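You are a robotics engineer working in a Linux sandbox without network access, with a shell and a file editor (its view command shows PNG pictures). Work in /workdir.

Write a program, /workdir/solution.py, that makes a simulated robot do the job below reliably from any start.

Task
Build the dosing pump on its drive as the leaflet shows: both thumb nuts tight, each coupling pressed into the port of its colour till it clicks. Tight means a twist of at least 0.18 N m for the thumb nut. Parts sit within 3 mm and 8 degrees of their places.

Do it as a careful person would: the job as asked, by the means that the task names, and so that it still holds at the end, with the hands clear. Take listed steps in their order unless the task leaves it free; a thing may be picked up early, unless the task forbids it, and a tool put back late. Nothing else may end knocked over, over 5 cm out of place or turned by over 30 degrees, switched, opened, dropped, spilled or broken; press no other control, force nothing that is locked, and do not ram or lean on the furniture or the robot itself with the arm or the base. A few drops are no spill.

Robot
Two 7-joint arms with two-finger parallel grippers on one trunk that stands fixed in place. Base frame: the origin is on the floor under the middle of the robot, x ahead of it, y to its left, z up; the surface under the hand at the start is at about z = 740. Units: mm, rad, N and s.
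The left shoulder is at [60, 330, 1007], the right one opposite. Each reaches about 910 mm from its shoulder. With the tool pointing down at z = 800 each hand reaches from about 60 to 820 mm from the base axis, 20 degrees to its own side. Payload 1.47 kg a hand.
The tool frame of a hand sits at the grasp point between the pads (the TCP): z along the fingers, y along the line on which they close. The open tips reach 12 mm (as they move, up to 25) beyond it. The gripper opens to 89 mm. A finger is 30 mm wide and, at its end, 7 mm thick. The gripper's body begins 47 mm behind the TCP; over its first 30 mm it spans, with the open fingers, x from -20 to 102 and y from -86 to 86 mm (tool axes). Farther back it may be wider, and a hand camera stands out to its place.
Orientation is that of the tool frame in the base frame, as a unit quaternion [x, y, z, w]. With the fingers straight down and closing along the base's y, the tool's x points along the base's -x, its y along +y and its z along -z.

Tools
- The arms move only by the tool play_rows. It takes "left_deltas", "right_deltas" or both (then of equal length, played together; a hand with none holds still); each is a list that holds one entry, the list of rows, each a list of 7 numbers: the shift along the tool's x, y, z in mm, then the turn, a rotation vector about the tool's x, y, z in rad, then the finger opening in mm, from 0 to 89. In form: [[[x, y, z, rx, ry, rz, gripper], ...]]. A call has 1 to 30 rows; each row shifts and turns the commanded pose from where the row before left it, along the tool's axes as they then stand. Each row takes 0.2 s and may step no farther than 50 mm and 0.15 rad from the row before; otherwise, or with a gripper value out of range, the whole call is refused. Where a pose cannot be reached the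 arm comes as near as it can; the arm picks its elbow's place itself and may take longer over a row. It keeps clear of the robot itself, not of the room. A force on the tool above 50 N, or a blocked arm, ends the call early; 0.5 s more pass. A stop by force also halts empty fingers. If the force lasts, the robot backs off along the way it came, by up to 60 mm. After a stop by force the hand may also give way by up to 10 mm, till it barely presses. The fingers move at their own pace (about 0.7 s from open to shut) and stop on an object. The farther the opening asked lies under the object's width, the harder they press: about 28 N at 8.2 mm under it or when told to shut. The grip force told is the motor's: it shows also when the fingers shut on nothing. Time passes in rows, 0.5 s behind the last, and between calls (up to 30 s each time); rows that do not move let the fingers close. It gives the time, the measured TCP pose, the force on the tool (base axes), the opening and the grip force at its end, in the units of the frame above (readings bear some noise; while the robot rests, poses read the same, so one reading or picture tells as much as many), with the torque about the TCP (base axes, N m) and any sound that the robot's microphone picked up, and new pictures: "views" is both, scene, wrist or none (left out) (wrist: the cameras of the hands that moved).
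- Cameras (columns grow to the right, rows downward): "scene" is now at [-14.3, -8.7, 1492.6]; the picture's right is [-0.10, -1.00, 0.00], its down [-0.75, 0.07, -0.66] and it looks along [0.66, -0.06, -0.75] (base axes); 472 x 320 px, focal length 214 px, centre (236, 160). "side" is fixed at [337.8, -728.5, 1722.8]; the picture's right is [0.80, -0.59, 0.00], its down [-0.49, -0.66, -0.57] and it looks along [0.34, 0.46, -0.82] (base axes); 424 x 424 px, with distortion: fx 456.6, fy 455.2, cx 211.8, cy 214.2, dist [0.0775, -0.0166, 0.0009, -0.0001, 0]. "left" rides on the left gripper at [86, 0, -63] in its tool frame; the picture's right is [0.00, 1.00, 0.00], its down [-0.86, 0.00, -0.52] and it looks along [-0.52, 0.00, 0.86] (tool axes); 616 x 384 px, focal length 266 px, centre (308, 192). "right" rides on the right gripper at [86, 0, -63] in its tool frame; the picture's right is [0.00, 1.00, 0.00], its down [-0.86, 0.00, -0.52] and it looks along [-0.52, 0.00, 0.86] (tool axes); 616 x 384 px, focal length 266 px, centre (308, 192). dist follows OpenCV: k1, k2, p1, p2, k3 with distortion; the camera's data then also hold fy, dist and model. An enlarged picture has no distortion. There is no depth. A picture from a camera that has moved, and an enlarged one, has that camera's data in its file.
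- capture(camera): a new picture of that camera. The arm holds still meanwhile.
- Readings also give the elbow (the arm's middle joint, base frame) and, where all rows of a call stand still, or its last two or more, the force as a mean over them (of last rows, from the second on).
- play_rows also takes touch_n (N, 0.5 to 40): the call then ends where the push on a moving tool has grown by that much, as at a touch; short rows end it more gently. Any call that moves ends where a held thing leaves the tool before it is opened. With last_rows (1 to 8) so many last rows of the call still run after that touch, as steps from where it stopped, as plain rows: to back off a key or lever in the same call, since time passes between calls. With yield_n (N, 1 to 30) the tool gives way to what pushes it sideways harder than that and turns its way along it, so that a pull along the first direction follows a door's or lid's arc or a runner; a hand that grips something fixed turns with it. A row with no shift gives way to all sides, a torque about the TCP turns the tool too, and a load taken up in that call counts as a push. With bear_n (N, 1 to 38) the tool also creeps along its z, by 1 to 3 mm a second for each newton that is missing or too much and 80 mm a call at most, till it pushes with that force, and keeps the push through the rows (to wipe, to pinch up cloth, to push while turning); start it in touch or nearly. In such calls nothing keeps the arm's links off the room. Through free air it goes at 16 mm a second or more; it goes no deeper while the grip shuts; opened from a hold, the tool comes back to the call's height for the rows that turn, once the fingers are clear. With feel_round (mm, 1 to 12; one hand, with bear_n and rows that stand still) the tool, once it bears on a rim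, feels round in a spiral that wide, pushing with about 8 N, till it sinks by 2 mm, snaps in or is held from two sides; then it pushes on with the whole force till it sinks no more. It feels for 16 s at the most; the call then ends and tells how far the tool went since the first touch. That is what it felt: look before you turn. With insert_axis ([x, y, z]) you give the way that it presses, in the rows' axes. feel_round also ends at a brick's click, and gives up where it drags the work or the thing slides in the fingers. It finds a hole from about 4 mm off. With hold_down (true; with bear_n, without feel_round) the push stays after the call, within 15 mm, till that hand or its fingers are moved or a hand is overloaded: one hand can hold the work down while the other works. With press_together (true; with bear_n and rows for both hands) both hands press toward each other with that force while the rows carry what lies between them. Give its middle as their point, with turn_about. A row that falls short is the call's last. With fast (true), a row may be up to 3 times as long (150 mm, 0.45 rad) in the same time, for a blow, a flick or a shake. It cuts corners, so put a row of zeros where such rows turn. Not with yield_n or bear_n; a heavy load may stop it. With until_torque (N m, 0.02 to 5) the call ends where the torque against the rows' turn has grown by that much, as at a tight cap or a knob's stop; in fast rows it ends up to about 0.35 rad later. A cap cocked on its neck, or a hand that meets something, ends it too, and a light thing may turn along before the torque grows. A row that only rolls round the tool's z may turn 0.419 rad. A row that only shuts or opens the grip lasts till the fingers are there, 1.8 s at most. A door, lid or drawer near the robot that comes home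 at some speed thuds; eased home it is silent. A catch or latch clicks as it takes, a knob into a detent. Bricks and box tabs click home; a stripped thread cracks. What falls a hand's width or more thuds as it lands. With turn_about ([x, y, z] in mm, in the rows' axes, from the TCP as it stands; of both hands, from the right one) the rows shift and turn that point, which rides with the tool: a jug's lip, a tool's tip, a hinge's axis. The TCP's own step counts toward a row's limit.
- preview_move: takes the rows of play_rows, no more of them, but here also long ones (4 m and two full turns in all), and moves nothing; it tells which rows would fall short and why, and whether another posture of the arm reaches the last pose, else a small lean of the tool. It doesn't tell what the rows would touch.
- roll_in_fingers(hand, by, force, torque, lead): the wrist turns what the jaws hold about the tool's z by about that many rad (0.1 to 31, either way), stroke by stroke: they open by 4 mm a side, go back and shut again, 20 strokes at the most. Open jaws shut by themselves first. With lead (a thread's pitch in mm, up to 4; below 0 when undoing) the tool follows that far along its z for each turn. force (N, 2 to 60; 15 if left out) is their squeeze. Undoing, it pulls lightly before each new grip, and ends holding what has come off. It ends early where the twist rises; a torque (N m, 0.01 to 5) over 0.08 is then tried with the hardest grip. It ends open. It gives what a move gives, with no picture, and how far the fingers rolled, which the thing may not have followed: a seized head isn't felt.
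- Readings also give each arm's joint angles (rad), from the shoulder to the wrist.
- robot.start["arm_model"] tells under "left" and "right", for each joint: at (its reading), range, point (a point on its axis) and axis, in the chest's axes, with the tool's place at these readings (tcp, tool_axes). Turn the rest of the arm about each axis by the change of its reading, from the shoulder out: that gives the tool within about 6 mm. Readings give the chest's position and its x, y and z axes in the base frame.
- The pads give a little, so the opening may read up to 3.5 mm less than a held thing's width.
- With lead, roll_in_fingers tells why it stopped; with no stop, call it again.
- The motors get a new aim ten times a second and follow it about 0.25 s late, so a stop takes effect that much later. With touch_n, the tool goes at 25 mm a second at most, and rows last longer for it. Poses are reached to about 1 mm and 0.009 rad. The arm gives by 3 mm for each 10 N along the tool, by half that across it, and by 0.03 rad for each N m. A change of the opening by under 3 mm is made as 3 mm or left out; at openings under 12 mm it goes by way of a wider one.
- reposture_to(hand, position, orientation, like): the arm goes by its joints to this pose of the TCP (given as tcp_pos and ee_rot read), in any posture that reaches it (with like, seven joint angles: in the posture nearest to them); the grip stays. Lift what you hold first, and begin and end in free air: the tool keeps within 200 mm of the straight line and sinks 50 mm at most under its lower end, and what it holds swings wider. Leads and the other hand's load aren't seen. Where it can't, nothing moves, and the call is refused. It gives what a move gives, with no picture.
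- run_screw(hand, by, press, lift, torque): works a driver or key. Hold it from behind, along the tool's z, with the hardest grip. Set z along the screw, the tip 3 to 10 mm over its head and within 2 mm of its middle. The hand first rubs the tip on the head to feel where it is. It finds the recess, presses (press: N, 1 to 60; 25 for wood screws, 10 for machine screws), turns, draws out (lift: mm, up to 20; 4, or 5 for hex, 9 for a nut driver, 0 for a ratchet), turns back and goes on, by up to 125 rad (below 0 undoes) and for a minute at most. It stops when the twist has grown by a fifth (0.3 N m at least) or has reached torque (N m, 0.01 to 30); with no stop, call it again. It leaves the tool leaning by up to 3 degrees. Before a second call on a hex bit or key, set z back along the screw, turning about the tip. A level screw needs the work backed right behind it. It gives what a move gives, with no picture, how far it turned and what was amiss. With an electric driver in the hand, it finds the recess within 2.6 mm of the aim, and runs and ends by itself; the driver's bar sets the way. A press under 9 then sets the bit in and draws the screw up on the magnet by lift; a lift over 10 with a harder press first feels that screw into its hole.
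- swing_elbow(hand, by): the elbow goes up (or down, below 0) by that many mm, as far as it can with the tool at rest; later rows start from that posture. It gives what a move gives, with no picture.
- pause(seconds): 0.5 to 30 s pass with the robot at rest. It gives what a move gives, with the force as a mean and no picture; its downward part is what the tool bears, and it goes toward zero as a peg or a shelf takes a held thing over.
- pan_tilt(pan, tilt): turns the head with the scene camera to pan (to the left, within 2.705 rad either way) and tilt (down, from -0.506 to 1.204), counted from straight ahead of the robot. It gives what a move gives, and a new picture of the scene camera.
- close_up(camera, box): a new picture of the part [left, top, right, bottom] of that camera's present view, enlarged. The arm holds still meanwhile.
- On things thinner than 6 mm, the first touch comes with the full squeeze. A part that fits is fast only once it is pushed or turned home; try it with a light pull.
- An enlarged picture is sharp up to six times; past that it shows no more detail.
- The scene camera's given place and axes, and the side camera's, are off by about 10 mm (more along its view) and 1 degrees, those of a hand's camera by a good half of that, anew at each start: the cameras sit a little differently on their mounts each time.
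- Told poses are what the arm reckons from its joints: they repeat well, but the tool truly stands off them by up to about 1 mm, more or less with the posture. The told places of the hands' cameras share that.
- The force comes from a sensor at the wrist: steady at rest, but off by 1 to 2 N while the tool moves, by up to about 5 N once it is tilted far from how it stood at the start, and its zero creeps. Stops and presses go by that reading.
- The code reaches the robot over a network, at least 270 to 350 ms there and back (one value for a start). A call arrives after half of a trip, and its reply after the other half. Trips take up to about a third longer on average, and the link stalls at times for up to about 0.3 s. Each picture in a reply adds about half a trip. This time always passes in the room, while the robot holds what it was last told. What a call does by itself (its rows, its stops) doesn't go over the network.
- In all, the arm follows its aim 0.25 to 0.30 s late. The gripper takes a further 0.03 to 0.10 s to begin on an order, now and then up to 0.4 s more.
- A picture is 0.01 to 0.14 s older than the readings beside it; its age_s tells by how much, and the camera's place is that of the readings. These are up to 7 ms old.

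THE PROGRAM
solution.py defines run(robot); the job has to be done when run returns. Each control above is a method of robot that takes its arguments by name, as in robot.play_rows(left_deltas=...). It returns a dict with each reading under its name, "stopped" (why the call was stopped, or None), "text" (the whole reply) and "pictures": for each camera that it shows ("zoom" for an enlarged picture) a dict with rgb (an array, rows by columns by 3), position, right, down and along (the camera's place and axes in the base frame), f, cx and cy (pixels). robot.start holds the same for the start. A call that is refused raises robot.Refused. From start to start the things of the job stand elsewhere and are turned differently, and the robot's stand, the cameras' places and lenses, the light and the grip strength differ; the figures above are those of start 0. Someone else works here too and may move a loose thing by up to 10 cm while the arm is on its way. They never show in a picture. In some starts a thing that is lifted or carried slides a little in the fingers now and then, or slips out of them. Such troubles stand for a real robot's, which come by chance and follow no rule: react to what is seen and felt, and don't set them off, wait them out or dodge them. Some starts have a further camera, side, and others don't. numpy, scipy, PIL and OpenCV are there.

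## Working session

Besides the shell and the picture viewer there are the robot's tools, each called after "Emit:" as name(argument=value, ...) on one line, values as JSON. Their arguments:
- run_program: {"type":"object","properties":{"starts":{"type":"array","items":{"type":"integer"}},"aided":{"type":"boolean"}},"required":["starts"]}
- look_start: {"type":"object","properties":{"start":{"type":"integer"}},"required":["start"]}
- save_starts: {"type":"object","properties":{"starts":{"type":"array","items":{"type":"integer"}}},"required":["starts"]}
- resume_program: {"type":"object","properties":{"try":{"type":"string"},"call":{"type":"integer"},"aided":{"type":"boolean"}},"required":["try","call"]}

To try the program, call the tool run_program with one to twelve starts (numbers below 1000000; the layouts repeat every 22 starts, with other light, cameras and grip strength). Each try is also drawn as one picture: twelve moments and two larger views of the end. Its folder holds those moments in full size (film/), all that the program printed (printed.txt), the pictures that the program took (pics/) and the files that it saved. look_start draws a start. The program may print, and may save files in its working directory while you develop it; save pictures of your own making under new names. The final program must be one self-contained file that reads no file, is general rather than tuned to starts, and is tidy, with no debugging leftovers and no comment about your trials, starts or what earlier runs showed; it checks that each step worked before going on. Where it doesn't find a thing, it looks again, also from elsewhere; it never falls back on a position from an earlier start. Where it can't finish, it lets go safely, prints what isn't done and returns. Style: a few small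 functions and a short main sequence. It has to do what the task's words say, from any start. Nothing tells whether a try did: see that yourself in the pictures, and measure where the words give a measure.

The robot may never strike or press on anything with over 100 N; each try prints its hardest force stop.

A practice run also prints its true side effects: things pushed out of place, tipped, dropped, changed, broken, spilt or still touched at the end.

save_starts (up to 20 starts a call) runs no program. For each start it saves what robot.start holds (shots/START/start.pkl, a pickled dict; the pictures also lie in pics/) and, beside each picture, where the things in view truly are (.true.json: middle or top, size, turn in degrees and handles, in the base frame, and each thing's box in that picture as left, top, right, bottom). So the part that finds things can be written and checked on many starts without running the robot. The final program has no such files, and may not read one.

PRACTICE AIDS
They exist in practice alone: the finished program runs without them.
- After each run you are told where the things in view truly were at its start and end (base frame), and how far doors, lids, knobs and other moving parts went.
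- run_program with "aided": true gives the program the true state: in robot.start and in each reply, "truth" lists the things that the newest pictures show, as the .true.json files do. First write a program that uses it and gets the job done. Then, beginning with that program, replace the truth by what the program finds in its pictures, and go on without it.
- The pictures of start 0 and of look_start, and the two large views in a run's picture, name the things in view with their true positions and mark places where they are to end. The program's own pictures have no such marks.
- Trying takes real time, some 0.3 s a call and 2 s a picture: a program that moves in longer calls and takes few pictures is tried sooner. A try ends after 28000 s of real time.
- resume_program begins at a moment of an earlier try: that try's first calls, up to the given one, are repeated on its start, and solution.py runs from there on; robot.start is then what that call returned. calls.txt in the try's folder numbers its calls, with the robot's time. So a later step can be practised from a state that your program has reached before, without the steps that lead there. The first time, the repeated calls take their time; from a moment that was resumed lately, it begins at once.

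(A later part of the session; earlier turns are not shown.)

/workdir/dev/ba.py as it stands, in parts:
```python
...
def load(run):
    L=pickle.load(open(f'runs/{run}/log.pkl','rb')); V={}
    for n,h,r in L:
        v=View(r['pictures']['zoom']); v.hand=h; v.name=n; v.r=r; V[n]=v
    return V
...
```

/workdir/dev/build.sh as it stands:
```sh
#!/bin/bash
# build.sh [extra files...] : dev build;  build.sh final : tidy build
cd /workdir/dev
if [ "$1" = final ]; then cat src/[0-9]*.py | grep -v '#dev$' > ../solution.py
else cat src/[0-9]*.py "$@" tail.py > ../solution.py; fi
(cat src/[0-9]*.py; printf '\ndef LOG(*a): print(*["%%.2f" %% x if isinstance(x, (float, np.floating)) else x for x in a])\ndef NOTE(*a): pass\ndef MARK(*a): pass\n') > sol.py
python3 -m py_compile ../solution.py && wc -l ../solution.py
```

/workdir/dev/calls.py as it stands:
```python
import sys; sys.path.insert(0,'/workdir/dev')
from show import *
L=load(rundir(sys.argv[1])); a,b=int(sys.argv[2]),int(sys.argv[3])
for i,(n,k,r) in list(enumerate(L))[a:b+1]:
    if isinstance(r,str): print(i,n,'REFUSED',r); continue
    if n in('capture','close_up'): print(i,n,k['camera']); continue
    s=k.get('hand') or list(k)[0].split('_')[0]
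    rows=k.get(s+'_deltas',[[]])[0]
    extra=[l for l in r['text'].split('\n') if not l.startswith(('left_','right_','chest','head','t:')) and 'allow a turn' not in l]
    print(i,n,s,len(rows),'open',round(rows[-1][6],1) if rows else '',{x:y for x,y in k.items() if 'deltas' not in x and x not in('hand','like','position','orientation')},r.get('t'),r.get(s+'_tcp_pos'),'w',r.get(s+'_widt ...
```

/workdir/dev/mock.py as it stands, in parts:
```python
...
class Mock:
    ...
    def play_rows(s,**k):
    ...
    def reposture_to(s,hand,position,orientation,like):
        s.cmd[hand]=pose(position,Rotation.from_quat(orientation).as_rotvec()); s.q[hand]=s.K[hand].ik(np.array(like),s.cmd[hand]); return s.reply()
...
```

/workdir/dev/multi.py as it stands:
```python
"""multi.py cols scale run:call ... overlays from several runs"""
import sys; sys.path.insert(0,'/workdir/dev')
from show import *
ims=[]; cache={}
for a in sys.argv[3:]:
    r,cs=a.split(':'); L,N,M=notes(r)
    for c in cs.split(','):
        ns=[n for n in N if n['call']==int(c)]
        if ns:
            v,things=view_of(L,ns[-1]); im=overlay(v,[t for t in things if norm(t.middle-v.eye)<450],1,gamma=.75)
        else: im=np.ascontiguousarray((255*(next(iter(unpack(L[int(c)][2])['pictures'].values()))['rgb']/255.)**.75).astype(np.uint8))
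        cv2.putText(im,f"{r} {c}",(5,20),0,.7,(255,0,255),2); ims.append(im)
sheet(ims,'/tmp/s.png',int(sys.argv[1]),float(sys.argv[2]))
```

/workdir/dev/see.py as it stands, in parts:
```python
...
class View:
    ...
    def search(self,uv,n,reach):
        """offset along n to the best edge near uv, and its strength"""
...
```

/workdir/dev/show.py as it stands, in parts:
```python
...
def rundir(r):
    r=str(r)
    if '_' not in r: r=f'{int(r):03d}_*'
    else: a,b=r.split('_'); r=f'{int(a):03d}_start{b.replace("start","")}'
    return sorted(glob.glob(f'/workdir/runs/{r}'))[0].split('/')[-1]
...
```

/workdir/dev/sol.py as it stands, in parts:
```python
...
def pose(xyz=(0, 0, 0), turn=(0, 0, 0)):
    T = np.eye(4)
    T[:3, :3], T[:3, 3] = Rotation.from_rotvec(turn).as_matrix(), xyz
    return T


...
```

```bash
cd /workdir; awk '/^\[[0-9]+\] inlet coupling \[/ {p=1} p' runs/032_start22/dev.txt | grep -v '  find' | cut -c1-300 | head -36; python3 dev/multi.py 3 0.8 32_22:263,264,276,277,290,291,298,299; python3 dev/calls.py 032_22 267 267
```

```text
[240] inlet coupling [824.92 125.61 747.78] left cost 10.53 width 46.80 lean 25.00 relay
[244]   seen 1.19 [824.44 125.4  747.9 ] [-0.48 -0.21  0.12]
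[246]   grip 46.80 46.80 [-0.1 -0.3  0.1]
[248]   load 0.52 [-0.06  0.11  0.48] [-0.31 -0.15  0.01] [0.51 0.39 0.52 0.5  0.39 0.51 0.49]
[251]   lower 15 left 2.22 [-0.1  0.5  0.4] True
[253]   away [-0.3  0.  -0.4] None
[253] inlet coupling [ 480.   -149.66  748.3 ] left cost 2.83 width 16.80 lean 15.00 direct
[255]   seen 0.06 [ 480.15 -148.28  748.33] [0.15 1.38 0.03]
[255] inlet coupling [ 481.48 -140.61  748.38] left cost 2.83 width 16.80 lean 15.00 direct
[257]   seen 1.37 [ 481.74 -140.16  748.37] [ 0.26  0.45 -0.01]
[259]   grip 16.80 16.80 [-0.3 -0.1  0.1]
[261]   load 0.52 [0.47 0.3  0.19] [0.32 0.95 0.  ] [0.52 0.5  0.51 0.36 0.36 0.38 0.29]
[264]   load 0.49 [ 0.87 -0.19  0.45] [ 0.03 -1.31 -0.  ] [0.49 0.46 0.48 0.44 0.46 0.48 0.44]
[264]   change [ 1.07  0.02 -1.16] [-0.15  1.3   0.22]
[265]   miss [-0.41  0.12 -0.16] False
[266]   lower 15.63 left 10.15 [-0.2 -0.6  0.6] True
[266]   seated 11.03 [ 1.11  1.09 -0.08  1.12 -1.28  1.38 -0.95]
[267]   feel 8.17 [-4.7 -6.8  7.3] ['t: 997.2', "left joints allow a turn about the tool's z of: [2.094, -4.014]", 'the left tool went since the first touch: [-1.1, 3.8, -2.4]']
[268]   lower 7.17 left 6.37 [-0.4 -1.1  0.7] True
[270]   away [-0.4 -0.6 -0.2] None
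[277]   seat drive 0.50 [-1.12 -0.16 -0.25] [-0.21  0.34  0.3 ]
[277]   seat cassette 0.78 [-0.12  0.4  -0.07] [ 0.04 -0.01  0.3 ]
[277]   inspect edges 0.31 colours 0.85 height 6.86
[280]   lower 22 left 11.78 [0.1 0.3 0.9] True
[281]   press 9.96 [ 603.5 -127.8  886. ] [ 1.4  0.5 11.3] ['t: 1036.0', "right joints allow a turn about the tool's z of: [3.142, -3.665]"]
[282]   press 9.26 [ 605.  -126.8  885.3] [-1.   0.3 19.2] ['t: 1039.3', "right joints allow a turn about the tool's z of: [3.491, -3.665]"]
[283]   press 9.06 [ 605.  -126.3  885.1] [ 0.   1.  24.8] ['t: 1042.5', "right joints allow a turn about the tool's z of: [3.491, -3.665]"]
[284]   press 8.76 [ 605.7 -125.6  884.8] [-1.8  1.3 32.1] ['t: 1045.8', "right joints allow a turn about the tool's z of: [3.491, -3.665]"]
[285]   press 8.66 [ 605.9 -123.8  884.7] [-2.5  1.7 36.8] ['t: 1049.0', "right joints allow a turn about the tool's z of: [3.491, -3.665]"]
[286]   press 7.96 [ 605.8 -120.4  884. ] [-1.7  3.2 37. ] ['t: 1052.3', "right joints allow a turn about the tool's z of: [3.491, -3.84]"]
[287]   eased [ 597.3 -124.6  885.9] [0.1 0.2 0.8]
[291]   seat drive 0.50 [-0.21 -0.74 -0.49] [-0.32  0.6   0.06]
[291]   seat cassette 0.49 [0.34 0.84 0.07] [-0.01  0.01  0.67]
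[291]   inspect edges 0.13 colours 0.51 height 15.20
[291] TROUBLE the inlet coupling has not clicked home
[294]   away [-0.6  0.3 -0.1] None
267 play_rows left 3 open 7.8 {'bear_n': 14, 'feel_round': 4, 'insert_axis': [0.9647706726781353, 0.0067859154732280436, 0.2630047537429096]} 997.2 [580.7, -137.4, 843.7] w 16.8 g 21.1 F [-4.7, -6.8, 7.3]  ['the left tool went since the first touch: [-1.1, 3.8, -2.4]']
```

View /tmp/s.png

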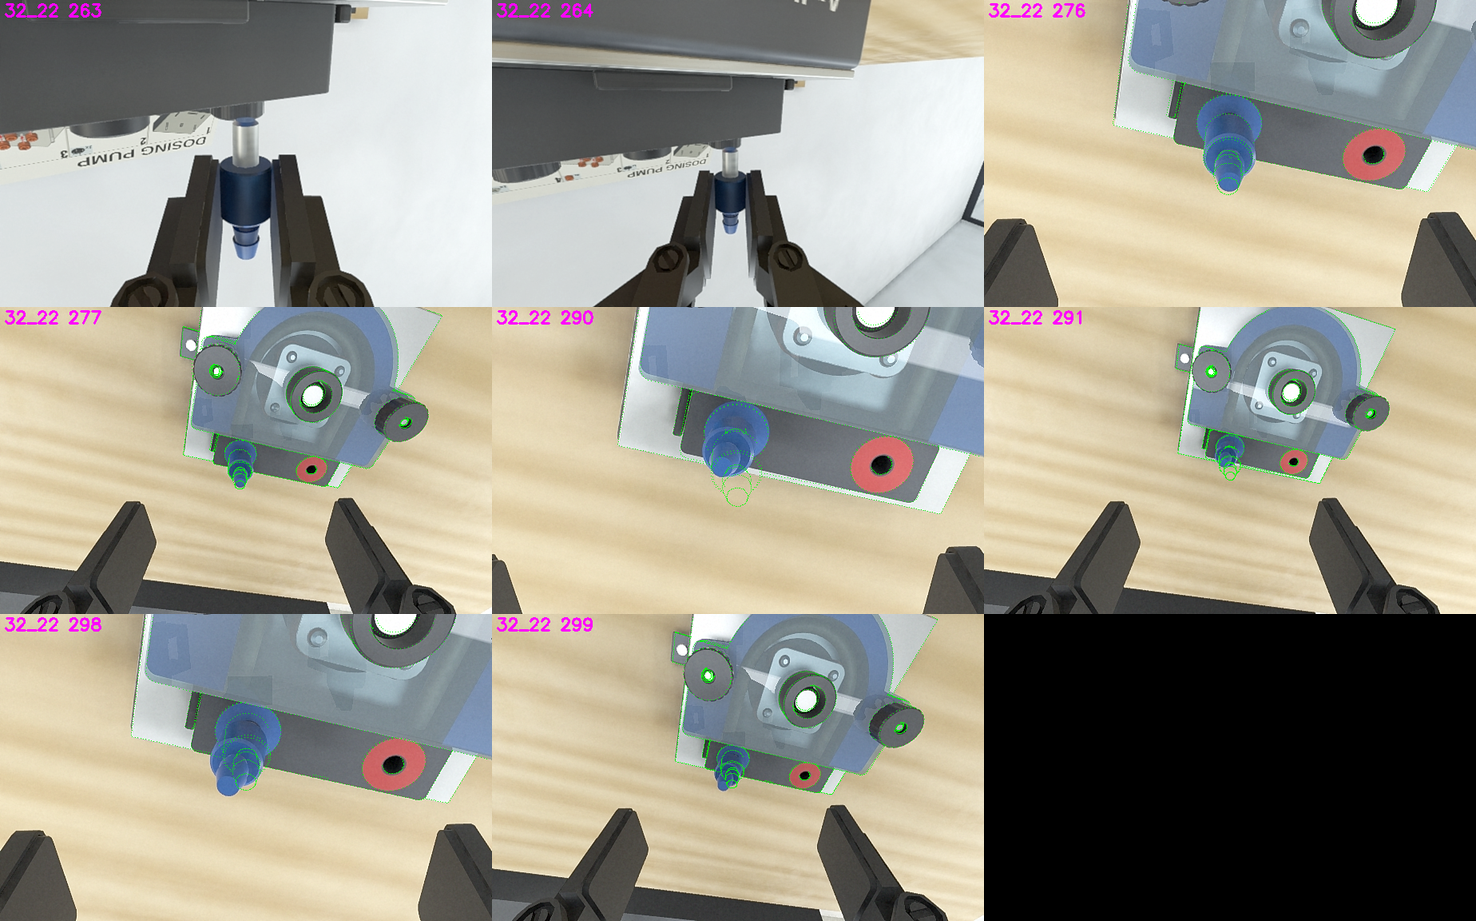

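```bash
cd /workdir; awk '/^\[[0-9]+\] inlet coupling \[/ {p=1} p' runs/032_start20/dev.txt | grep -v '  find' | cut -c1-200 | grep -E 'seated|feel|lower|inspect|press|TROUBLE|away' ; python3 dev/multi.py 3 0.8 32_20:304,312,371,417 32_21:33,35 32_26:40,41,73; python3 dev/calls.py 032_21 31 38 | cut -c1-250;  grep -v '  find' runs/032_start26/dev.txt | cut -c1-330 | head -62
```

```text
[285]   lower 15 left 4.48 [0.5 0.2 0.4] True
[287]   away [0.6 0.2 0.2] None
[298]   lower 15.58 left 8.80 [-0.3  0.9 -1.2] True
[298]   seated 9.78 [ 1.    0.87  0.13  1.52 -1.45  1.49 -0.75]
[299]   feel 6.48 [2.4 3.  6.1] ['t: 1035.5', "left joints allow a turn about the tool's z of: [2.269, -3.84]", 'the left tool went since the first touch: [-6.4, -2.9, -3.7]']
[301]   away [-0.6  1.1 -1.6] None
[305]   inspect edges 0.11 colours 0.70 height 8.11
[305] TROUBLE the inlet coupling does not sit in its place
[308]   away [0.4 0.4 0.5] None
[313]   inspect edges 0.11 colours 0.85 height 5.34
[368] TROUBLE cannot find the inlet coupling
[372]   inspect edges 0.34 colours 0.69 height 9.20
[375]   lower 22 left 5.40 [-0.3  0.5  0.4] True
[376]   press 5.18 [552.3 -79.3 882.4] [-0.2 -0.2 11.6] ['t: 1190.8', "right joints allow a turn about the tool's z of: [3.142, -3.665]"]
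[377]   press 4.48 [552.6 -78.8 881.7] [-0.7  0.3 18.8] ['t: 1194.0', "right joints allow a turn about the tool's z of: [3.142, -3.665]"]
[378]   press 3.78 [552.9 -78.6 881. ] [-0.1  0.8 24.9] ['t: 1197.2', "right joints allow a turn about the tool's z of: [3.142, -3.665]"]
[379]   press 3.08 [552.6 -78.4 880.3] [ 0.2  0.9 31.1] ['t: 1200.5', "right joints allow a turn about the tool's z of: [3.142, -3.665]"]
[380]   press -1.32 [552.7 -77.8 875.9] [-1.5  1.8 38.6] ['t: 1203.7', "right joints allow a turn about the tool's z of: [3.142, -3.665]", 'heard: snap']
[385]   inspect edges 0.41 colours 0.94 height 0.80
[396]   lower 15 left 3.38 [0.5 0.3 0. ] True
[398]   away [ 0.   0.1 -0.6] None
[411]   lower 15.52 left 12.22 [-0.9  0.7 -0.6] True
[411]   seated 13.22 [ 1.11  1.07  0.06  1.16 -1.35  1.55 -0.9 ]
[412]   feel 5.16 [-0.8  0.8 -0.2] ['t: 1288.6', "left joints allow a turn about the tool's z of: [2.094, -4.014]", 'the left tool went since the first touch: [0.2, -0.4, -8.5]', 'stopped in row 3 (le
[414]   away [-0.9  1.  -1.5] None
[418]   inspect edges 0.25 colours 0.72 height 7.32
[424]   lower 22 left 5.78 [-0.6  0.5 -0.1] True
[425]   press 5.75 [ 554.2 -139.6  882.6] [-1.   0.6 12. ] ['t: 1330.1', "right joints allow a turn about the tool's z of: [2.967, -3.84]"]
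[426]   press 4.55 [ 554.8 -138.9  881.4] [-0.5 -0.3 18.6] ['t: 1333.4', "right joints allow a turn about the tool's z of: [2.967, -3.84]"]
[427]   press 3.95 [ 555.1 -138.9  880.8] [-1.  -0.4 26.2] ['t: 1336.6', "right joints allow a turn about the tool's z of: [2.967, -3.84]"]
[428]   press 3.05 [ 555.3 -138.9  879.9] [-1.  -0.4 32.6] ['t: 1339.8', "right joints allow a turn about the tool's z of: [2.967, -3.84]"]
[429]   press -0.95 [ 554.8 -139.6  875.9] [-1.4 -0.7 37.2] ['t: 1343.6', "right joints allow a turn about the tool's z of: [3.142, -3.84]", 'heard: snap']
[434]   inspect edges 0.42 colours 0.91 height 0.11
31 reposture_to right 0 open  {} 77.4 [540.3, -540.2, 930.3] w 88.9 g 0.1 F [0.5, 0.2, 0.3]  []
32 play_rows right 18 open 60.0 {} 82.2 [685.9, -329.3, 812.7] w 59.7 g 0.0 F [-0.1, 0.0, 0.1]  []
33 capture right
34 play_rows right 12 open 60.0 {'touch_n': 3} 86.1 [686.0, -330.2, 767.5] w 59.7 g 0.1 F [0.2, 0.2, 0.1]  []
35 capture right
36 play_rows right 3 open 65.7 {} 88.3 [686.2, -330.2, 767.8] w 65.5 g 0.1 F [0.1, 0.0, 0.0]  []
37 play_rows right 12 open 65.7 {'touch_n': 4} 91.5 [686.6, -330.6, 811.7] w 65.5 g 0.1 F [0.0, 0.3, 0.1]  []
38 play_rows right 6 open 65.7 {} 93.6 [686.8, -330.6, 862.1] w 65.5 g 0.0 F [0.2, 0.1, -0.1]  []
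[8] calibrated left 0.48
[23] calibrated right 0.38
[31] rotor [475.97 -13.61 752.63] right cost 0.53 width 51 lean 0.00 direct
[34]   seen 1.31 [475.98 -15.14 752.46] [ 0.01 -1.53 -0.18]
[36]   grip 50.30 51 [-0.1  0.1 -0.4]
[38]   load 0.31 [-0.52  0.2  -0.75] [-0.33 -1.62 -2.41] [0.23 0.15 0.29 0.21 0.17 0.31 0.19]
[41]   load 0.32 [ 0.13 -0.13 -0.36] [0.24 0.22 1.12] [0.32 0.19 0.32 0.18 0.19 0.32 0.18]
[41]   seat drive 0.69 [-0.1  -0.96  0.52] [-0.48  0.89 -0.2 ]
[41]   change [-0.74  0.22 -1.87] [-0.02  0.01  1.56]
[42]   miss [-0.46  0.07  0.55] False
[43]   lower 22.95 left 19.41 [-0.4 -0.1  0.1] True
[43]   seated 16.85 [ 0.31  0.86  0.28  1.17 -0.23  1.12 -0.22]
[44]   feel 16.76 [-1.8  1.   7.5] ['t: 120.1', "right joints allow a turn about the tool's z of: [3.491, -3.142]", 'the right tool went since the first touch: [-2.7, 4.0, -0.2]']
[45]   lower 19.76 left 18.36 [ 0.1  0.2 -0.2] True
[49]   load 0.31 [-0.47  0.12  1.41] [-0.02 -1.39  2.59] [0.23 0.18 0.31 0.18 0.18 0.31 0.18]
[49]   seat drive 0.68 [-0.13 -0.21  0.13] [-0.46  0.9   0.05]
[49]   change [-0.38  0.03  1.84] [-0.3   1.31  2.45]
[50]   miss [ 0.89  1.15 -0.15] False
[51]   lower 23.65 left 18.77 [-0.2  0.   0.2] True
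[51]   seated 15.65 [ 0.31  0.84  0.28  1.22 -0.22  1.07 -0.18]
[52]   feel 15.77 [ 0.4 -1.3  9.7] ['t: 142.5', "right joints allow a turn about the tool's z of: [3.665, -3.142]", 'the right tool went since the first touch: [-1.5, -10.9, -0.1]']
[53]   lower 18.77 left 18.77 [-0.7 -0.3  0.5] True
[57]   load 0.33 [-0.5   0.09  0.85] [-0.11  2.72  2.86] [0.31 0.19 0.33 0.24 0.19 0.33 0.24]
[57]   seat drive 0.72 [ 0.15  0.06 -0.22] [-0.46  0.94  0.01]
[57]   change [-0.39  0.16  0.87] [-0.23 -2.66  2.82]
[58]   miss [-0.44 -0.76  0.72] False
[59]   lower 22.78 left 19.41 [-0.5 -0.1 -0.2] True
[59]   seated 16.98 [ 0.34  0.88  0.25  1.13 -0.21  1.15 -0.13]
[60]   feel 16.91 [-1.3 -2.3  9.7] ['t: 163.1', "right joints allow a turn about the tool's z of: [3.491, -3.142]", 'the right tool went since the first touch: [-6.4, -6.3, 0.0]']
[61]   lower 19.91 left 19.91 [-0.1 -0.1 -0.3] True
[62] TROUBLE the rotor does not go on
[65]   lower 15 left 2.02 [0.3 0.3 0.7] True
[67]   away [ 0.4 -0.2 -0.4] None
[69]   away [ 0.1 -0.5 -0.3] None
[74]   seat drive 0.35 [ 1.32 -0.21  0.63] [ 0.45  1.13 -0.05]
[74]   inspect edges 0.03 colours 0.42 height 6.93
[95] rotor [476.43 -13.2  752.9 ] right cost 0.59 width 51 lean 0.00 direct
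[98]   seen 1.43 [475.09 -12.99 752.46] [-1.34  0.21 -0.43]
[100]   grip 50.70 51 [0.2 0.3 0.7]
[102]   load 0.44 [-0.49 -0.08  0.15] [ 0.13 -1.08 -0.11] [0.44 0.3  0.44 0.27 0.2  0.44 0.2 ]
[105]   load 0.38 [ 0.2   0.26 -0.23] [-0.31  0.03 -0.68] [0.38 0.28 0.38 0.33 0.28 0.38 0.33]
[105]   seat drive 0.40 [ 0.66 -0.03  0.47] [ 0.29  1.1  -0.15]
[105]   change [ 0.36  1.15 -0.61] [ 0.02 -0.19 -0.48]
[106]   miss [ 0.06 -0.46 -0.58] False
[107]   lower 24.08 left 20.44 [-0.2 -0.6  0.7] True
[107]   seated 16.98 [ 0.25  0.9   0.41  1.12 -0.35  1.17 -0.15]
[108]   feel -1.32 [ 0.1 -0.6  0.7] ['t: 281.5', "right joints allow a turn about the tool's z of: [3.491, -3.142]", 'the right tool went since the first touch: [-3.4, -0.7, -18.4]', 'stopped in row 3 (right hand): it sank and bears again, or is held from two sides; the commanded pose is now the measured one']
[110]   away [ 0.2  0.3 -0.4] None
[112]   seat drive 0.41 [-0.16  0.1  -0.02] [ 0.25  1.37 -0.1 ]
[112]   inspect edges 0.23 colours 0.95 height 1.43
[112] roller [495.25 160.5  747.87] right cost 1.30 width 18 lean 10.00 direct
[114]   seen 1.47 [495.49 159.72 747.86] [ 0.24 -0.78 -0.01]
[116]   grip 17.60 18 [ 0.2 -0.3  0.5]
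[118]   load 0.59 [-0.42 -0.29 -0.93] [ 0.06 -0.36  0.  ] [0.52 0.58 0.59 0.53 0.51 0.53 0.51]
[121]   load 0.39 [ 1.39  0.96 -0.48] [-0.02  3.66 -0.01] [0.31 0.36 0.36 0.39 0.11 0.14 0.14]
[121]   seat drive 0.36 [-1.76  0.27 -0.13] [-0.01 -0.66  0.49]
[121]   seat rotor 0.35 [-0.19  0.19 -0.06] [-0.02  0.01  0.35]
[121]   change [ 1.03 -2.8  -1.5 ] [ 0.35 -3.68 -0.66]
[122]   miss [ 0.14 -0.08  0.23] False
[123]   lower 27.27 left 1.58 [-0.5 -1.   2.8] False
[123]   seated -1.23 [ 0.25  0.91  0.39  1.18 -0.33  1.   -0.15]
[125]   away [ 0.5 -0.4 -0.6] None
```

View /tmp/s.png

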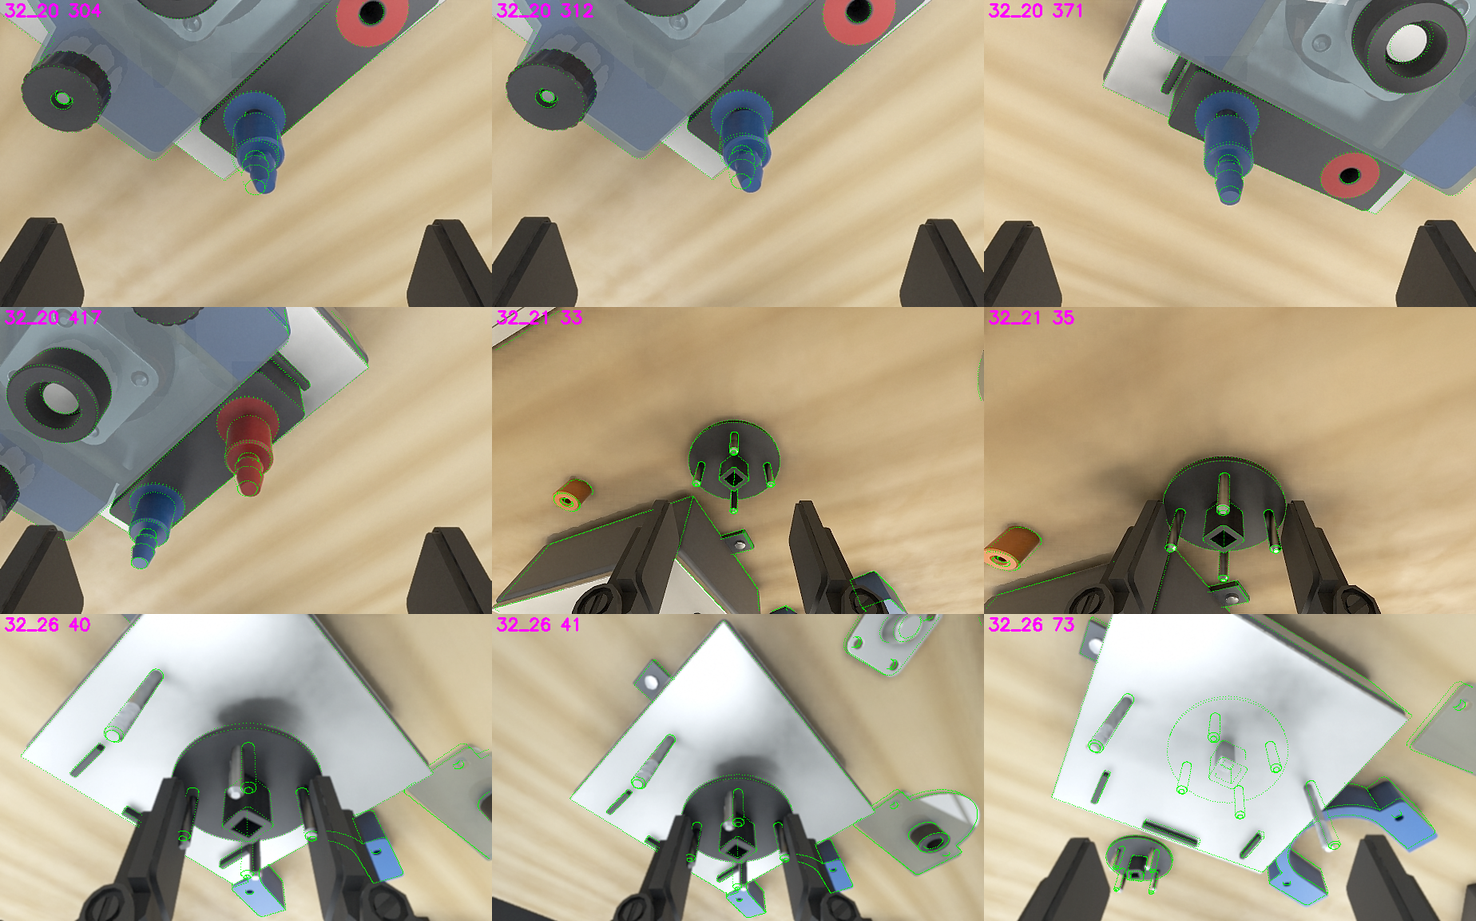

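```bash
cd /workdir/dev; grep -v '  find' ../runs/032_start21/dev.txt | sed -n 3,7p; cat > /tmp/q.py <<'EOF'
import sys; sys.path.insert(0,'/workdir/dev')
from show import *
L=load(rundir('32_21'))
np.set_printoptions(precision=3,suppress=True,linewidth=170)
def P(r,s): return pose(r[s+'_tcp_pos'],Rotation.from_quat(r[s+'_ee_rot']).as_rotvec())
T=P(L[31][2],'right')
for i in (32,34):
    n,k,r=L[i]
    for row in k['right_deltas'][0]: T=T@pose(row[:3],row[3:6])
    print(i,T[:3,3],r['right_tcp_pos'],r['right_joint angles']); print('\n'.join(l for l in r['text'].split('\n') if not l.startswith(('left','chest','head','right_'))))
EOF
python3 /tmp/q.py
cat > feels.py <<'EOF'
import sys,glob,re
for run in sys.argv[1:]:
  for d in sorted(glob.glob(f'/workdir/runs/{int(run):03d}_start*')):
    T=open(d+'/dev.txt').read().split('\n'); out=[]
    for l in T:
        m=re.search(r'\] (\S+( coupling)?) \[.* (left|right) cost (\S+) width (\S+) lean (\S+) (\S+)',l)
        if m: kind=m[1]
        m=re.search(r'seated (\S+)',l)
        if m: s=m[1]
        m=re.search(r'\[(\d+)\]   feel (\S+) \[(.*?)\] .*first touch: \[(.*?)\]',l)
        if m: print(f"{d[-11:]:11s} {m[1]:4s}{kind[:7]:8s} first {s:6s} after {m[2]:6s} F [{m[3]:16s}] went [{m[4]:18s}]", 'sank' if 'it sank' in l else l[l.rfind("', '"):][:90] if 'stopped' in l else 'timeout')
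EOF
python3 feels.py 28 29 31 32 | sort -k3,3 -s
```

```text
[31] rotor [ 687.3  -330.2   751.89] right cost 0.41 width 51 lean 0.00 direct
[33]   seen 1.64 [ 688.59 -330.31  752.19] [ 1.29 -0.11  0.3 ]
[34] TROUBLE the hand met something on its way down to the rotor
[37]   away [0.  0.3 0.1] None
[42]   seat drive 0.60 [ 0.59 -0.22 -0.42] [-0.19  0.33  0.07]
32 [ 687.305 -330.2    813.761] [685.9, -329.3, 812.7] [-0.017, 0.696, 0.021, 1.504, -0.014, 0.944, 0.414]
t: 82.2
right joints allow a turn about the tool's z of: [2.967, -3.84]
34 [ 688.899 -330.522  769.269] [686.0, -330.2, 767.5] [-0.016, 0.771, 0.019, 1.515, -0.014, 0.859, 0.412]
t: 86.1
right joints allow a turn about the tool's z of: [3.142, -3.84]
028_start16 78  roller   first 18.80  after -1.10  F [-0.2  0.2  0.5  ] went [-1.0, -0.1, -19.9 ] sank
029_start17 83  roller   first 19.25  after -1.25  F [0.1 0.  0.4     ] went [-1.3, 1.1, -20.9  ] sank
029_start20 65  roller   first 18.22  after -1.81  F [-0.7  0.2  0.2  ] went [-0.8, -0.1, -20.3 ] sank
/029_start3 80  roller   first 18.59  after -0.89  F [0.  0.2 1.7     ] went [-0.9, 0.3, -20.1  ] sank
/029_start3 96  roller   first 19.11  after -0.10  F [-0.3 -0.2  0.   ] went [-0.1, 0.3, -20.1  ] sank
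031_start19 77  roller   first 18.82  after -0.66  F [-0.4  0.2  0.2  ] went [-1.2, -0.8, -20.0 ] sank
032_start20 60  roller   first 18.87  after -2.72  F [ 0.   0.3 -0.1  ] went [-1.4, -1.2, -21.9 ] sank
032_start20 78  roller   first 19.47  after -0.81  F [0.  0.1 0.4     ] went [-0.5, 0.6, -20.1  ] sank
032_start22 63  roller   first 17.56  after -1.84  F [-0.2 -0.1  1.1  ] went [-0.4, 0.8, -20.0  ] sank
032_start24 77  roller   first 19.87  after -0.31  F [ 0.  -0.3  0.6  ] went [-1.2, -0.6, -20.3 ] sank
032_start24 93  roller   first 20.57  after -0.43  F [ 0.2 -0.3  0.1  ] went [-1.8, -0.4, -21.3 ] sank
028_start13 47  rotor    first 18.19  after 17.37  F [-1.5 -3.1  7.   ] went [-1.0, 0.4, -0.7   ] timeout
028_start13 55  rotor    first 16.81  after 17.83  F [-1.1  0.7  7.7  ] went [-2.7, 0.7, 0.9    ] timeout
028_start13 63  rotor    first 16.97  after 17.74  F [ 0.9 -2.4  8.8  ] went [-7.3, -5.1, 0.6   ] timeout
028_start16 47  rotor    first 16.17  after -0.52  F [-0.4 -0.2  0.5  ] went [-0.6, -0.4, -16.9 ] sank
029_start20 49  rotor    first 16.63  after -1.77  F [-1.   0.3  0.6  ] went [-2.6, -1.8, -18.1 ] sank
031_start19 43  rotor    first 15.53  after -0.77  F [-0.1 -0.1  0.3  ] went [-0.3, -0.4, -16.5 ] sank
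032_start20 44  rotor    first 16.21  after -0.78  F [-0.6  0.2  0.6  ] went [-0.6, -1.2, -17.1 ] sank
032_start23 44  rotor    first 15.68  after -2.13  F [9.7 1.9 4.8     ] went [-1.0, -1.1, -1.8  ] timeout
032_start24 46  rotor    first 17.04  after -0.06  F [-0.3 -0.1  0.6  ] went [-0.9, -0.6, -17.2 ] sank
032_start26 44  rotor    first 16.85  after 16.76  F [-1.8  1.   7.5  ] went [-2.7, 4.0, -0.2   ] timeout
032_start26 52  rotor    first 15.65  after 15.77  F [ 0.4 -1.3  9.7  ] went [-1.5, -10.9, -0.1 ] timeout
032_start26 60  rotor    first 16.98  after 16.91  F [-1.3 -2.3  9.7  ] went [-6.4, -6.3, 0.0   ] timeout
032_start21 240 cassett  first 4.02   after -1.36  F [ 0.1 -0.6  1.   ] went [-1.9, -0.2, -4.4  ] sank
032_start26 223 cassett  first 4.52   after 0.53   F [4.2 4.8 4.6     ] went [-1.6, -2.2, -4.3  ] timeout
031_start19 190 cover    first 6.03   after -1.06  F [-2.4 -0.3  8.4  ] went [0.5, 1.1, -1.3    ] timeout
032_start26 239 cover    first 19.84  after -0.72  F [-0.1 -0.3  1.2  ] went [1.7, 1.4, -0.6    ] sank
029_start17 280 housing  first 44.89  after -0.54  F [ 0.1  0.7 -1.   ] went [-0.2, 0.2, -30.7  ] sank
032_start22 155 housing  first 10.26  after -1.50  F [ 2.8 -0.7  5.8  ] went [-1.1, 0.3, -2.3   ] timeout
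032_start24 141 housing  first 31.58  after -1.47  F [ 4.1 -9.5  7.7  ] went [0.4, -0.2, -1.1   ] timeout
032_start26 207 housing  first 10.64  after -1.08  F [ -5.2 -13.6  11.3] went [0.2, 1.9, -0.9    ] timeout
028_start16 247 inlet c  first 15.13  after 6.93   F [3.4 3.1 1.7     ] went [-1.0, -0.8, -8.7  ] sank
029_start13 299 inlet c  first 9.25   after 4.16   F [-3.4 -1.5  9.3  ] went [1.2, 0.4, -3.8    ] timeout
029_start17 396 inlet c  first 14.46  after 6.47   F [-0.2  0.1  1.8  ] went [1.4, 2.7, -8.8    ] sank
029_start18 302 inlet c  first 14.82  after 5.72   F [0.5 0.2 0.8     ] went [2.4, 2.5, -10.1   ] sank
031_start19 275 inlet c  first 14.99  after 7.06   F [ 2.4 -3.  -0.1  ] went [0.1, -1.3, -9.3   ] sank
032_start20 299 inlet c  first 9.78   after 6.48   F [2.4 3.  6.1     ] went [-6.4, -2.9, -3.7  ] timeout
032_start21 347 inlet c  first 7.72   after 2.28   F [-0.6  0.6 -0.2  ] went [-2.7, 0.5, -6.4   ] sank
032_start22 267 inlet c  first 11.03  after 8.17   F [-4.7 -6.8  7.3  ] went [-1.1, 3.8, -2.4   ] timeout
032_start24 250 inlet c  first 15.93  after 7.68   F [ 0.3 -0.2  1.7  ] went [1.6, 1.7, -9.4    ] sank
032_start26 322 inlet c  first 14.92  after 5.81   F [ 0.  -0.1  1.7  ] went [2.2, -0.1, -9.6   ] sank
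028_start16 217 nut      first 13.23  after 5.65   F [0.5 0.  1.1     ] went [-1.1, 1.5, -7.8   ] sank
029_start13 228 nut      first 15.02  after 7.52   F [ 1.2 -0.5  0.5  ] went [-0.3, -0.6, -7.5  ] sank
029_start13 256 nut      first 12.39  after 5.19   F [ 1.8  0.5 -1.1  ] went [-0.9, 0.9, -7.9   ] sank
029_start17 328 nut      first 13.28  after 5.17   F [ 0.3 -0.5  0.2  ] went [-1.7, 0.2, -8.2   ] sank
029_start17 357 nut      first 13.47  after 5.68   F [ 0.4  0.9 -0.3  ] went [-1.7, -0.1, -7.9  ] sank
032_start20 258 nut      first 13.08  after 5.01   F [ 0.7 -0.6  1.   ] went [-1.9, 0.1, -8.1   ] sank
032_start22 203 nut      first 13.34  after 6.04   F [ 0.3 -0.5  0.5  ] went [-1.0, -1.0, -7.4  ] sank
032_start24 187 nut      first 12.79  after 5.89   F [0.6 0.  0.8     ] went [-0.8, -0.6, -7.2  ] sank
028_start16 276 outlet   first 9.19   after 3.45   F [2.8 0.  7.      ] went [1.2, 0.2, -5.7    ] timeout
029_start13 329 outlet   first 11.79  after 6.84   F [ 0.4  0.  -2.   ] went [-3.1, 0.6, -5.5   ] sank
029_start17 425 outlet   first 13.91  after 5.68   F [-0.8  0.4  1.1  ] went [2.5, 1.2, -8.8    ] sank
029_start18 344 outlet   first 14.03  after 5.21   F [-1.3 -2.4  0.4  ] went [2.9, -3.2, -9.4   ] sank
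031_start19 306 outlet   first 12.94  after 4.87   F [ 2.3 -3.4 -0.4  ] went [2.3, -1.1, -8.9   ] sank
032_start20 412 outlet   first 13.22  after 5.16   F [-0.8  0.8 -0.2  ] went [0.2, -0.4, -8.5   ] sank
032_start21 419 outlet   first 12.57  after 7.25   F [ 7.5 -8.3  4.8  ] went [-4.2, 2.3, -3.6   ] timeout
032_start24 293 outlet   first 15.77  after 7.16   F [-0.2 -0.2  1.5  ] went [3.1, 1.7, -9.0    ] sank
032_start26 353 outlet   first 14.13  after 8.77   F [ 4.  -2.9  7.8  ] went [-0.1, 2.9, -3.1   ] timeout
029_start18 153 roller   first 9.48   after 2.69   F [-0.9  0.6  0.9  ] went [2.0, -1.2, -0.2   ] sank
032_start21 138 roller   first 20.09  after -0.04  F [ 0.  -0.2  0.7  ] went [-2.8, -1.7, -0.2  ] sank
028_start13 109 rotor    first 17.58  after 17.78  F [ 1.6 -1.2  7.3  ] went [2.8, -10.8, 0.2   ] timeout
028_start13 117 rotor    first 17.07  after 17.68  F [ 0.5 -2.7  9.9  ] went [-6.2, -3.4, 0.6   ] timeout
028_start13 125 rotor    first 17.03  after 17.74  F [-0.9 -3.   8.8  ] went [-7.8, 1.3, 0.7    ] timeout
028_start13 171 rotor    first 17.10  after 18.00  F [-0.7 -2.3 10.7  ] went [-4.1, -10.3, 0.8  ] timeout
028_start13 179 rotor    first 17.26  after 17.86  F [ 0.  -3.3  9.3  ] went [-7.5, -4.1, 0.7   ] timeout
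028_start13 187 rotor    first 17.12  after 16.72  F [-3.6  0.3  8.7  ] went [-8.6, 6.6, -0.6   ] timeout
028_start13 235 rotor    first 17.02  after 18.01  F [ 1.9 -3.3  9.5  ] went [-7.2, -5.0, 0.8   ] timeout
028_start13 243 rotor    first 17.66  after 18.06  F [ 2.9 -0.5  8.6  ] went [-5.5, -8.9, 0.2   ] timeout
028_start13 251 rotor    first 17.12  after 17.52  F [ 0.1 -0.6  9.8  ] went [-3.7, -11.0, 0.5  ] timeout
028_start13 297 rotor    first 17.32  after 18.11  F [-2.4 -2.7  9.3  ] went [-3.4, 2.3, 0.5    ] timeout
028_start13 305 rotor    first 16.72  after 17.52  F [ 0.6 -0.8 10.1  ] went [-3.2, -11.6, 0.8  ] timeout
028_start13 313 rotor    first 17.02  after 18.11  F [ 1.1 -3.6  9.7  ] went [-7.0, -4.4, 0.9   ] timeout
028_start13 359 rotor    first 16.65  after 17.26  F [ 2.5 -1.1  7.3  ] went [-4.1, -12.8, 0.5  ] timeout
028_start13 367 rotor    first 16.95  after 16.76  F [ 2.5 -5.   8.4  ] went [-0.5, 0.2, -0.3   ] timeout
028_start13 375 rotor    first 17.22  after 17.43  F [ 0.1 -0.6  0.   ] went [-3.9, -7.5, 0.3   ] sank
028_start13 421 rotor    first 18.04  after 17.84  F [-1.2 -2.8  9.9  ] went [-2.8, -8.7, -0.3  ] timeout
028_start13 429 rotor    first 17.22  after 18.01  F [0.4 1.5 7.7     ] went [-3.4, 1.2, 0.8    ] timeout
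028_start13 437 rotor    first 17.47  after 16.69  F [ 0.1 -1.5  8.7  ] went [2.1, -0.1, -0.8   ] timeout
028_start13 483 rotor    first 17.60  after 17.66  F [ 2.8 -3.   9.2  ] went [-7.8, -5.9, -0.1  ] timeout
028_start13 491 rotor    first 17.38  after 17.11  F [-0.3 -9.8 10.3  ] went [-0.5, 1.7, -0.2   ] timeout
028_start13 499 rotor    first 17.81  after 17.37  F [-0.2 -3.4  7.5  ] went [-6.9, 8.1, -0.3   ] timeout
032_start26 108 rotor    first 16.98  after -1.32  F [ 0.1 -0.6  0.7  ] went [-3.4, -0.7, -18.4 ] sank
```

```bash
cd /workdir; grep -n -E '^ *26[3-9]' runs/032_start22/calls.txt | cut -c1-200; head -3 runs/032_start22/calls.txt | cut -c1-200; cat dev/resume.py; cat > solution.py <<'EOF'
import numpy as np
from scipy.spatial.transform import Rotation
def show(tag, r):
    print(tag, r['t'], r['left_tcp_pos'], r['left_ee_rot'], r['left_contact_force'], r['left_ft_torque'], [l for l in r['text'].split('\n') if not l.startswith(('left', 'right', 'chest', 'head', 't:'))])
    return r
def run(robot):
    r = show('start', robot.start)
    down = -Rotation.from_quat(r['left_ee_rot']).as_matrix()[2]
    for f in (6, 12):
        try:
            r = show(f'bear {f}', robot.play_rows(left_deltas=[[[0, 0, 0, 0, 0, 0, 7.8]] * 12], bear_n=f, yield_n=1, insert_axis=down.tolist()))
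        except robot.Refused as e:
            print('refused', e)
    robot.close_up(camera='left', box=[208, 120, 408, 245])
    show('open', robot.play_rows(left_deltas=[[[0, 0, 0, 0, 0, 0, 23]] * 3]))
    show('up', robot.play_rows(left_deltas=[[[*(-4 * down).tolist(), 0, 0, 0, 23]] * 12], touch_n=4))
EOF
```

```text
263:263 974.9 s close_up
264:264 975.3 s capture
265:265 977.5 s play_rows
266:266 979.8 s play_rows
267:267 997.2 s play_rows
268:268 998.9 s play_rows
269:269 1000.6 s play_rows
1 3.2 s reposture_to
2 7.6 s reposture_to
3 9.6 s play_rows
"""resume.py run step -> builds solution.py that goes on after that step; prints try and call"""
import sys,base64,subprocess
from show import *
L,N,M=notes(sys.argv[1]); m=next(m for m in M if m['step']==int(sys.argv[2]))
for a in m['arms']:
    a['lens']={k:v for k,v in a.get('lens',L[0][2]['pictures'].get(a['name'])).items() if k!='rgb'} if 'lens' not in a else {k:v for k,v in a['lens'].items() if k!='rgb'}
open('/tmp/res.py','w').write('\nRESUME = %r\n'%base64.b64encode(pickle.dumps(m)))
subprocess.run(['/workdir/dev/build.sh','/tmp/res.py',*sys.argv[3:]]); print(rundir(sys.argv[1]),m['call'])
```

Emit:
resume_program(try="032_start22", call=266)

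```text
start 22: the program ran to its end; ended at 992 s after 5 calls; force stops 0; side effects: none; picture: runs/033_start22/film.png
truly, at the start (base frame, mm): pump rotor middle [767.0, -26.0, 753.0], turned 16.0 degrees; pump roller middle [493.0, -6.0, 748.0], turned -146.0 degrees; pump roller middle [762.0, 278.0, 748.0], turned 8.0 degrees; pump roller middle [684.0, 204.0, 748.0], turned -94.0 degrees; rotor plate middle [647.0, 151.0, 750.0], turned -177.0 degrees; pump housing middle [541.0, -414.0, 753.0], turned 110.0 degrees; tube cassette middle [692.0, -618.0, 752.0], turned 88.0 degrees; pump cover middle [785.0, -371.0, 750.0], turned -88.0 degrees; thumb nut middle [556.0, -85.0, 749.0], turned 77.0 degrees; thumb nut middle [550.0, 7.0, 749.0], turned -37.0 degrees; inlet coupling middle [824.0, 126.0, 748.0], turned -76.0 degrees; outlet coupling middle [564.0, 249.0, 748.0], turned -39.0 degrees; coupling holder middle [769.0, 97.0, 751.0], turned -120.0 degrees
truly, at the end (base frame, mm): pump rotor middle [660.0, -160.0, 808.0], turned 0.0 degrees; pump roller middle [677.0, -143.0, 807.0], turned -131.0 degrees; pump roller middle [644.0, -143.0, 807.0], turned -30.0 degrees; pump roller middle [644.0, -176.0, 807.0], turned -107.0 degrees; rotor plate middle [660.0, -159.0, 826.0], turned -180.0 degrees; pump housing middle [665.0, -159.0, 808.0], turned -91.0 degrees; tube cassette middle [644.0, -159.0, 807.0], turned -90.0 degrees; pump cover middle [666.0, -159.0, 832.0], turned -90.0 degrees; thumb nut middle [660.0, -218.0, 835.0], turned 122.0 degrees; thumb nut middle [660.0, -102.0, 835.0], turned -58.0 degrees; inlet coupling middle [600.0, -129.0, 834.0], turned -97.0 degrees; outlet coupling middle [564.0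, 249.0, 748.0], turned -39.0 degrees; coupling holder middle [769.0, 97.0, 751.0], turned -120.0 degrees; leaflet middle [967.0, -169.0, 873.0], turned -91.0 degrees
start 979.8 [581.5, -141.0, 846.7] [-0.207, 0.767, 0.154, 0.587] [-0.2, -0.6, 0.6] [0.05, -0.02, 0.11] ["stopped in row 7 (left hand): the force on the tool changed by as much as was asked; the commanded pose now lies on the row's line, as far along as the tool got"]
bear 6 983.0 [581.8, -141.2, 845.8] [-0.21, 0.763, 0.152, 0.592] [0.4, -1.3, 4.8] [0.06, -0.13, 0.06] []
bear 12 986.3 [580.9, -141.8, 840.9] [-0.209, 0.757, 0.159, 0.598] [-2.2, -0.2, 10.3] [0.18, -0.15, 0.15] []
open 988.8 [580.9, -141.8, 840.9] [-0.208, 0.757, 0.158, 0.599] [-0.2, -0.6, 0.0] [0.05, -0.02, 0.13] []
up 992.1 [579.0, -140.8, 880.7] [-0.207, 0.762, 0.161, 0.593] [-0.3, -0.5, -0.3] [0.07, -0.06, 0.1] []
```

```bash
cd /workdir; cat > solution.py <<'EOF'
import numpy as np
from scipy.spatial.transform import Rotation
def show(tag, r):
    print(tag, r['t'], r['left_tcp_pos'], r['left_ee_rot'], r['left_contact_force'], [l[:150] for l in r['text'].split('\n') if not l.startswith(('left', 'right', 'chest', 'head', 't:'))])
    return r
def run(robot):
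    r = robot.start
    down = -Rotation.from_quat(r['left_ee_rot']).as_matrix()[2]
    Z = [0, 0, 0, 0, 0, 0, 7.8]
    show('bear 12', robot.play_rows(left_deltas=[[Z] * 12], bear_n=12, yield_n=1, insert_axis=down.tolist()))
    show('still', robot.play_rows(left_deltas=[[Z] * 3]))
    show('tiny', robot.play_rows(left_deltas=[[[*(-.1 * down).tolist(), 0, 0, 0, 7.8]] * 3]))
    show('bear 12', robot.play_rows(left_deltas=[[Z] * 12], bear_n=12, yield_n=1, insert_axis=down.tolist()))
    show('bear 1', robot.play_rows(left_deltas=[[Z] * 12], bear_n=1, yield_n=1, insert_axis=down.tolist()))
    show('tiny', robot.play_rows(left_deltas=[[[*(-.1 * down).tolist(), 0, 0, 0, 7.8]] * 3]))
    r = show('bear 12', robot.play_rows(left_deltas=[[Z] * 12], bear_n=12, yield_n=1, insert_axis=down.tolist()))
    try:
        show('repost', robot.reposture_to(hand='left', position=r['left_tcp_pos'], orientation=r['left_ee_rot'], like=r['left_joint angles']))
    except robot.Refused as e:
        print('refused', e)
    show('open', robot.play_rows(left_deltas=[[[0, 0, 0, 0, 0, 0, 23]] * 3]))
    show('up 8', robot.play_rows(left_deltas=[[[*(-4 * down).tolist(), 0, 0, 0, 23]] * 2], touch_n=4))
    show('up 40', robot.play_rows(left_deltas=[[[*(-4 * down).tolist(), 0, 0, 0, 23]] * 10], touch_n=4))
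EOF
```

```text
(no output)
```

Emit:
resume_program(try="032_start22", call=266)

```text
start 22: the program ran to its end; ended at 1004 s after 11 calls; force stops 0; side effects: none; picture: runs/034_start22/film.png
truly, at the start (base frame, mm): pump rotor middle [767.0, -26.0, 753.0], turned 16.0 degrees; pump roller middle [493.0, -6.0, 748.0], turned -146.0 degrees; pump roller middle [762.0, 278.0, 748.0], turned 8.0 degrees; pump roller middle [684.0, 204.0, 748.0], turned -94.0 degrees; rotor plate middle [647.0, 151.0, 750.0], turned -177.0 degrees; pump housing middle [541.0, -414.0, 753.0], turned 110.0 degrees; tube cassette middle [692.0, -618.0, 752.0], turned 88.0 degrees; pump cover middle [785.0, -371.0, 750.0], turned -88.0 degrees; thumb nut middle [556.0, -85.0, 749.0], turned 77.0 degrees; thumb nut middle [550.0, 7.0, 749.0], turned -37.0 degrees; inlet coupling middle [824.0, 126.0, 748.0], turned -76.0 degrees; outlet coupling middle [564.0, 249.0, 748.0], turned -39.0 degrees; coupling holder middle [769.0, 97.0, 751.0], turned -120.0 degrees
truly, at the end (base frame, mm): pump rotor middle [660.0, -160.0, 808.0], turned 0.0 degrees; rotor plate middle [660.0, -159.0, 826.0], turned -180.0 degrees; pump housing middle [665.0, -159.0, 808.0], turned -91.0 degrees; tube cassette middle [645.0, -160.0, 807.0], turned -90.0 degrees; pump cover middle [666.0, -159.0, 832.0], turned -90.0 degrees; thumb nut middle [660.0, -218.0, 835.0], turned 122.0 degrees; thumb nut middle [660.0, -102.0, 835.0], turned -58.0 degrees; inlet coupling middle [600.0, -130.0, 834.0], turned -97.0 degrees; coupling holder middle [769.0, 97.0, 751.0], turned -120.0 degrees; leaflet middle [967.0, -169.0, 873.0], turned -91.0 degrees
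bear 12 983.0 [581.5, -141.8, 840.8] [-0.21, 0.756, 0.158, 0.599] [-2.8, 0.5, 11.5] []
still 984.5 [581.6, -141.8, 840.8] [-0.209, 0.756, 0.158, 0.599] [-2.6, 0.0, 11.5] []
tiny 985.9 [581.5, -141.9, 840.6] [-0.211, 0.754, 0.158, 0.602] [-2.7, 0.1, 11.3] []
bear 12 989.2 [581.5, -141.7, 840.5] [-0.211, 0.753, 0.157, 0.603] [-1.0, -0.4, 12.2] []
bear 1 992.4 [580.4, -140.3, 841.2] [-0.208, 0.764, 0.153, 0.592] [0.5, -0.7, 0.9] []
tiny 993.9 [580.4, -140.3, 841.2] [-0.208, 0.764, 0.153, 0.591] [0.4, -0.6, 0.5] []
bear 12 997.1 [580.5, -141.1, 840.4] [-0.208, 0.753, 0.155, 0.605] [-0.6, -1.0, 11.7] []
repost 998.2 [580.5, -141.0, 840.5] [-0.208, 0.753, 0.155, 0.605] [-0.5, -0.7, 0.5] []
open 999.8 [580.5, -141.1, 840.5] [-0.208, 0.753, 0.155, 0.605] [-0.4, -0.5, -0.3] []
up 8 1001.1 [580.5, -141.2, 848.4] [-0.208, 0.753, 0.155, 0.605] [0.0, -0.7, -0.3] []
up 40 1003.9 [577.1, -141.4, 889.3] [-0.208, 0.753, 0.155, 0.604] [-0.4, -0.5, -0.3] []
```

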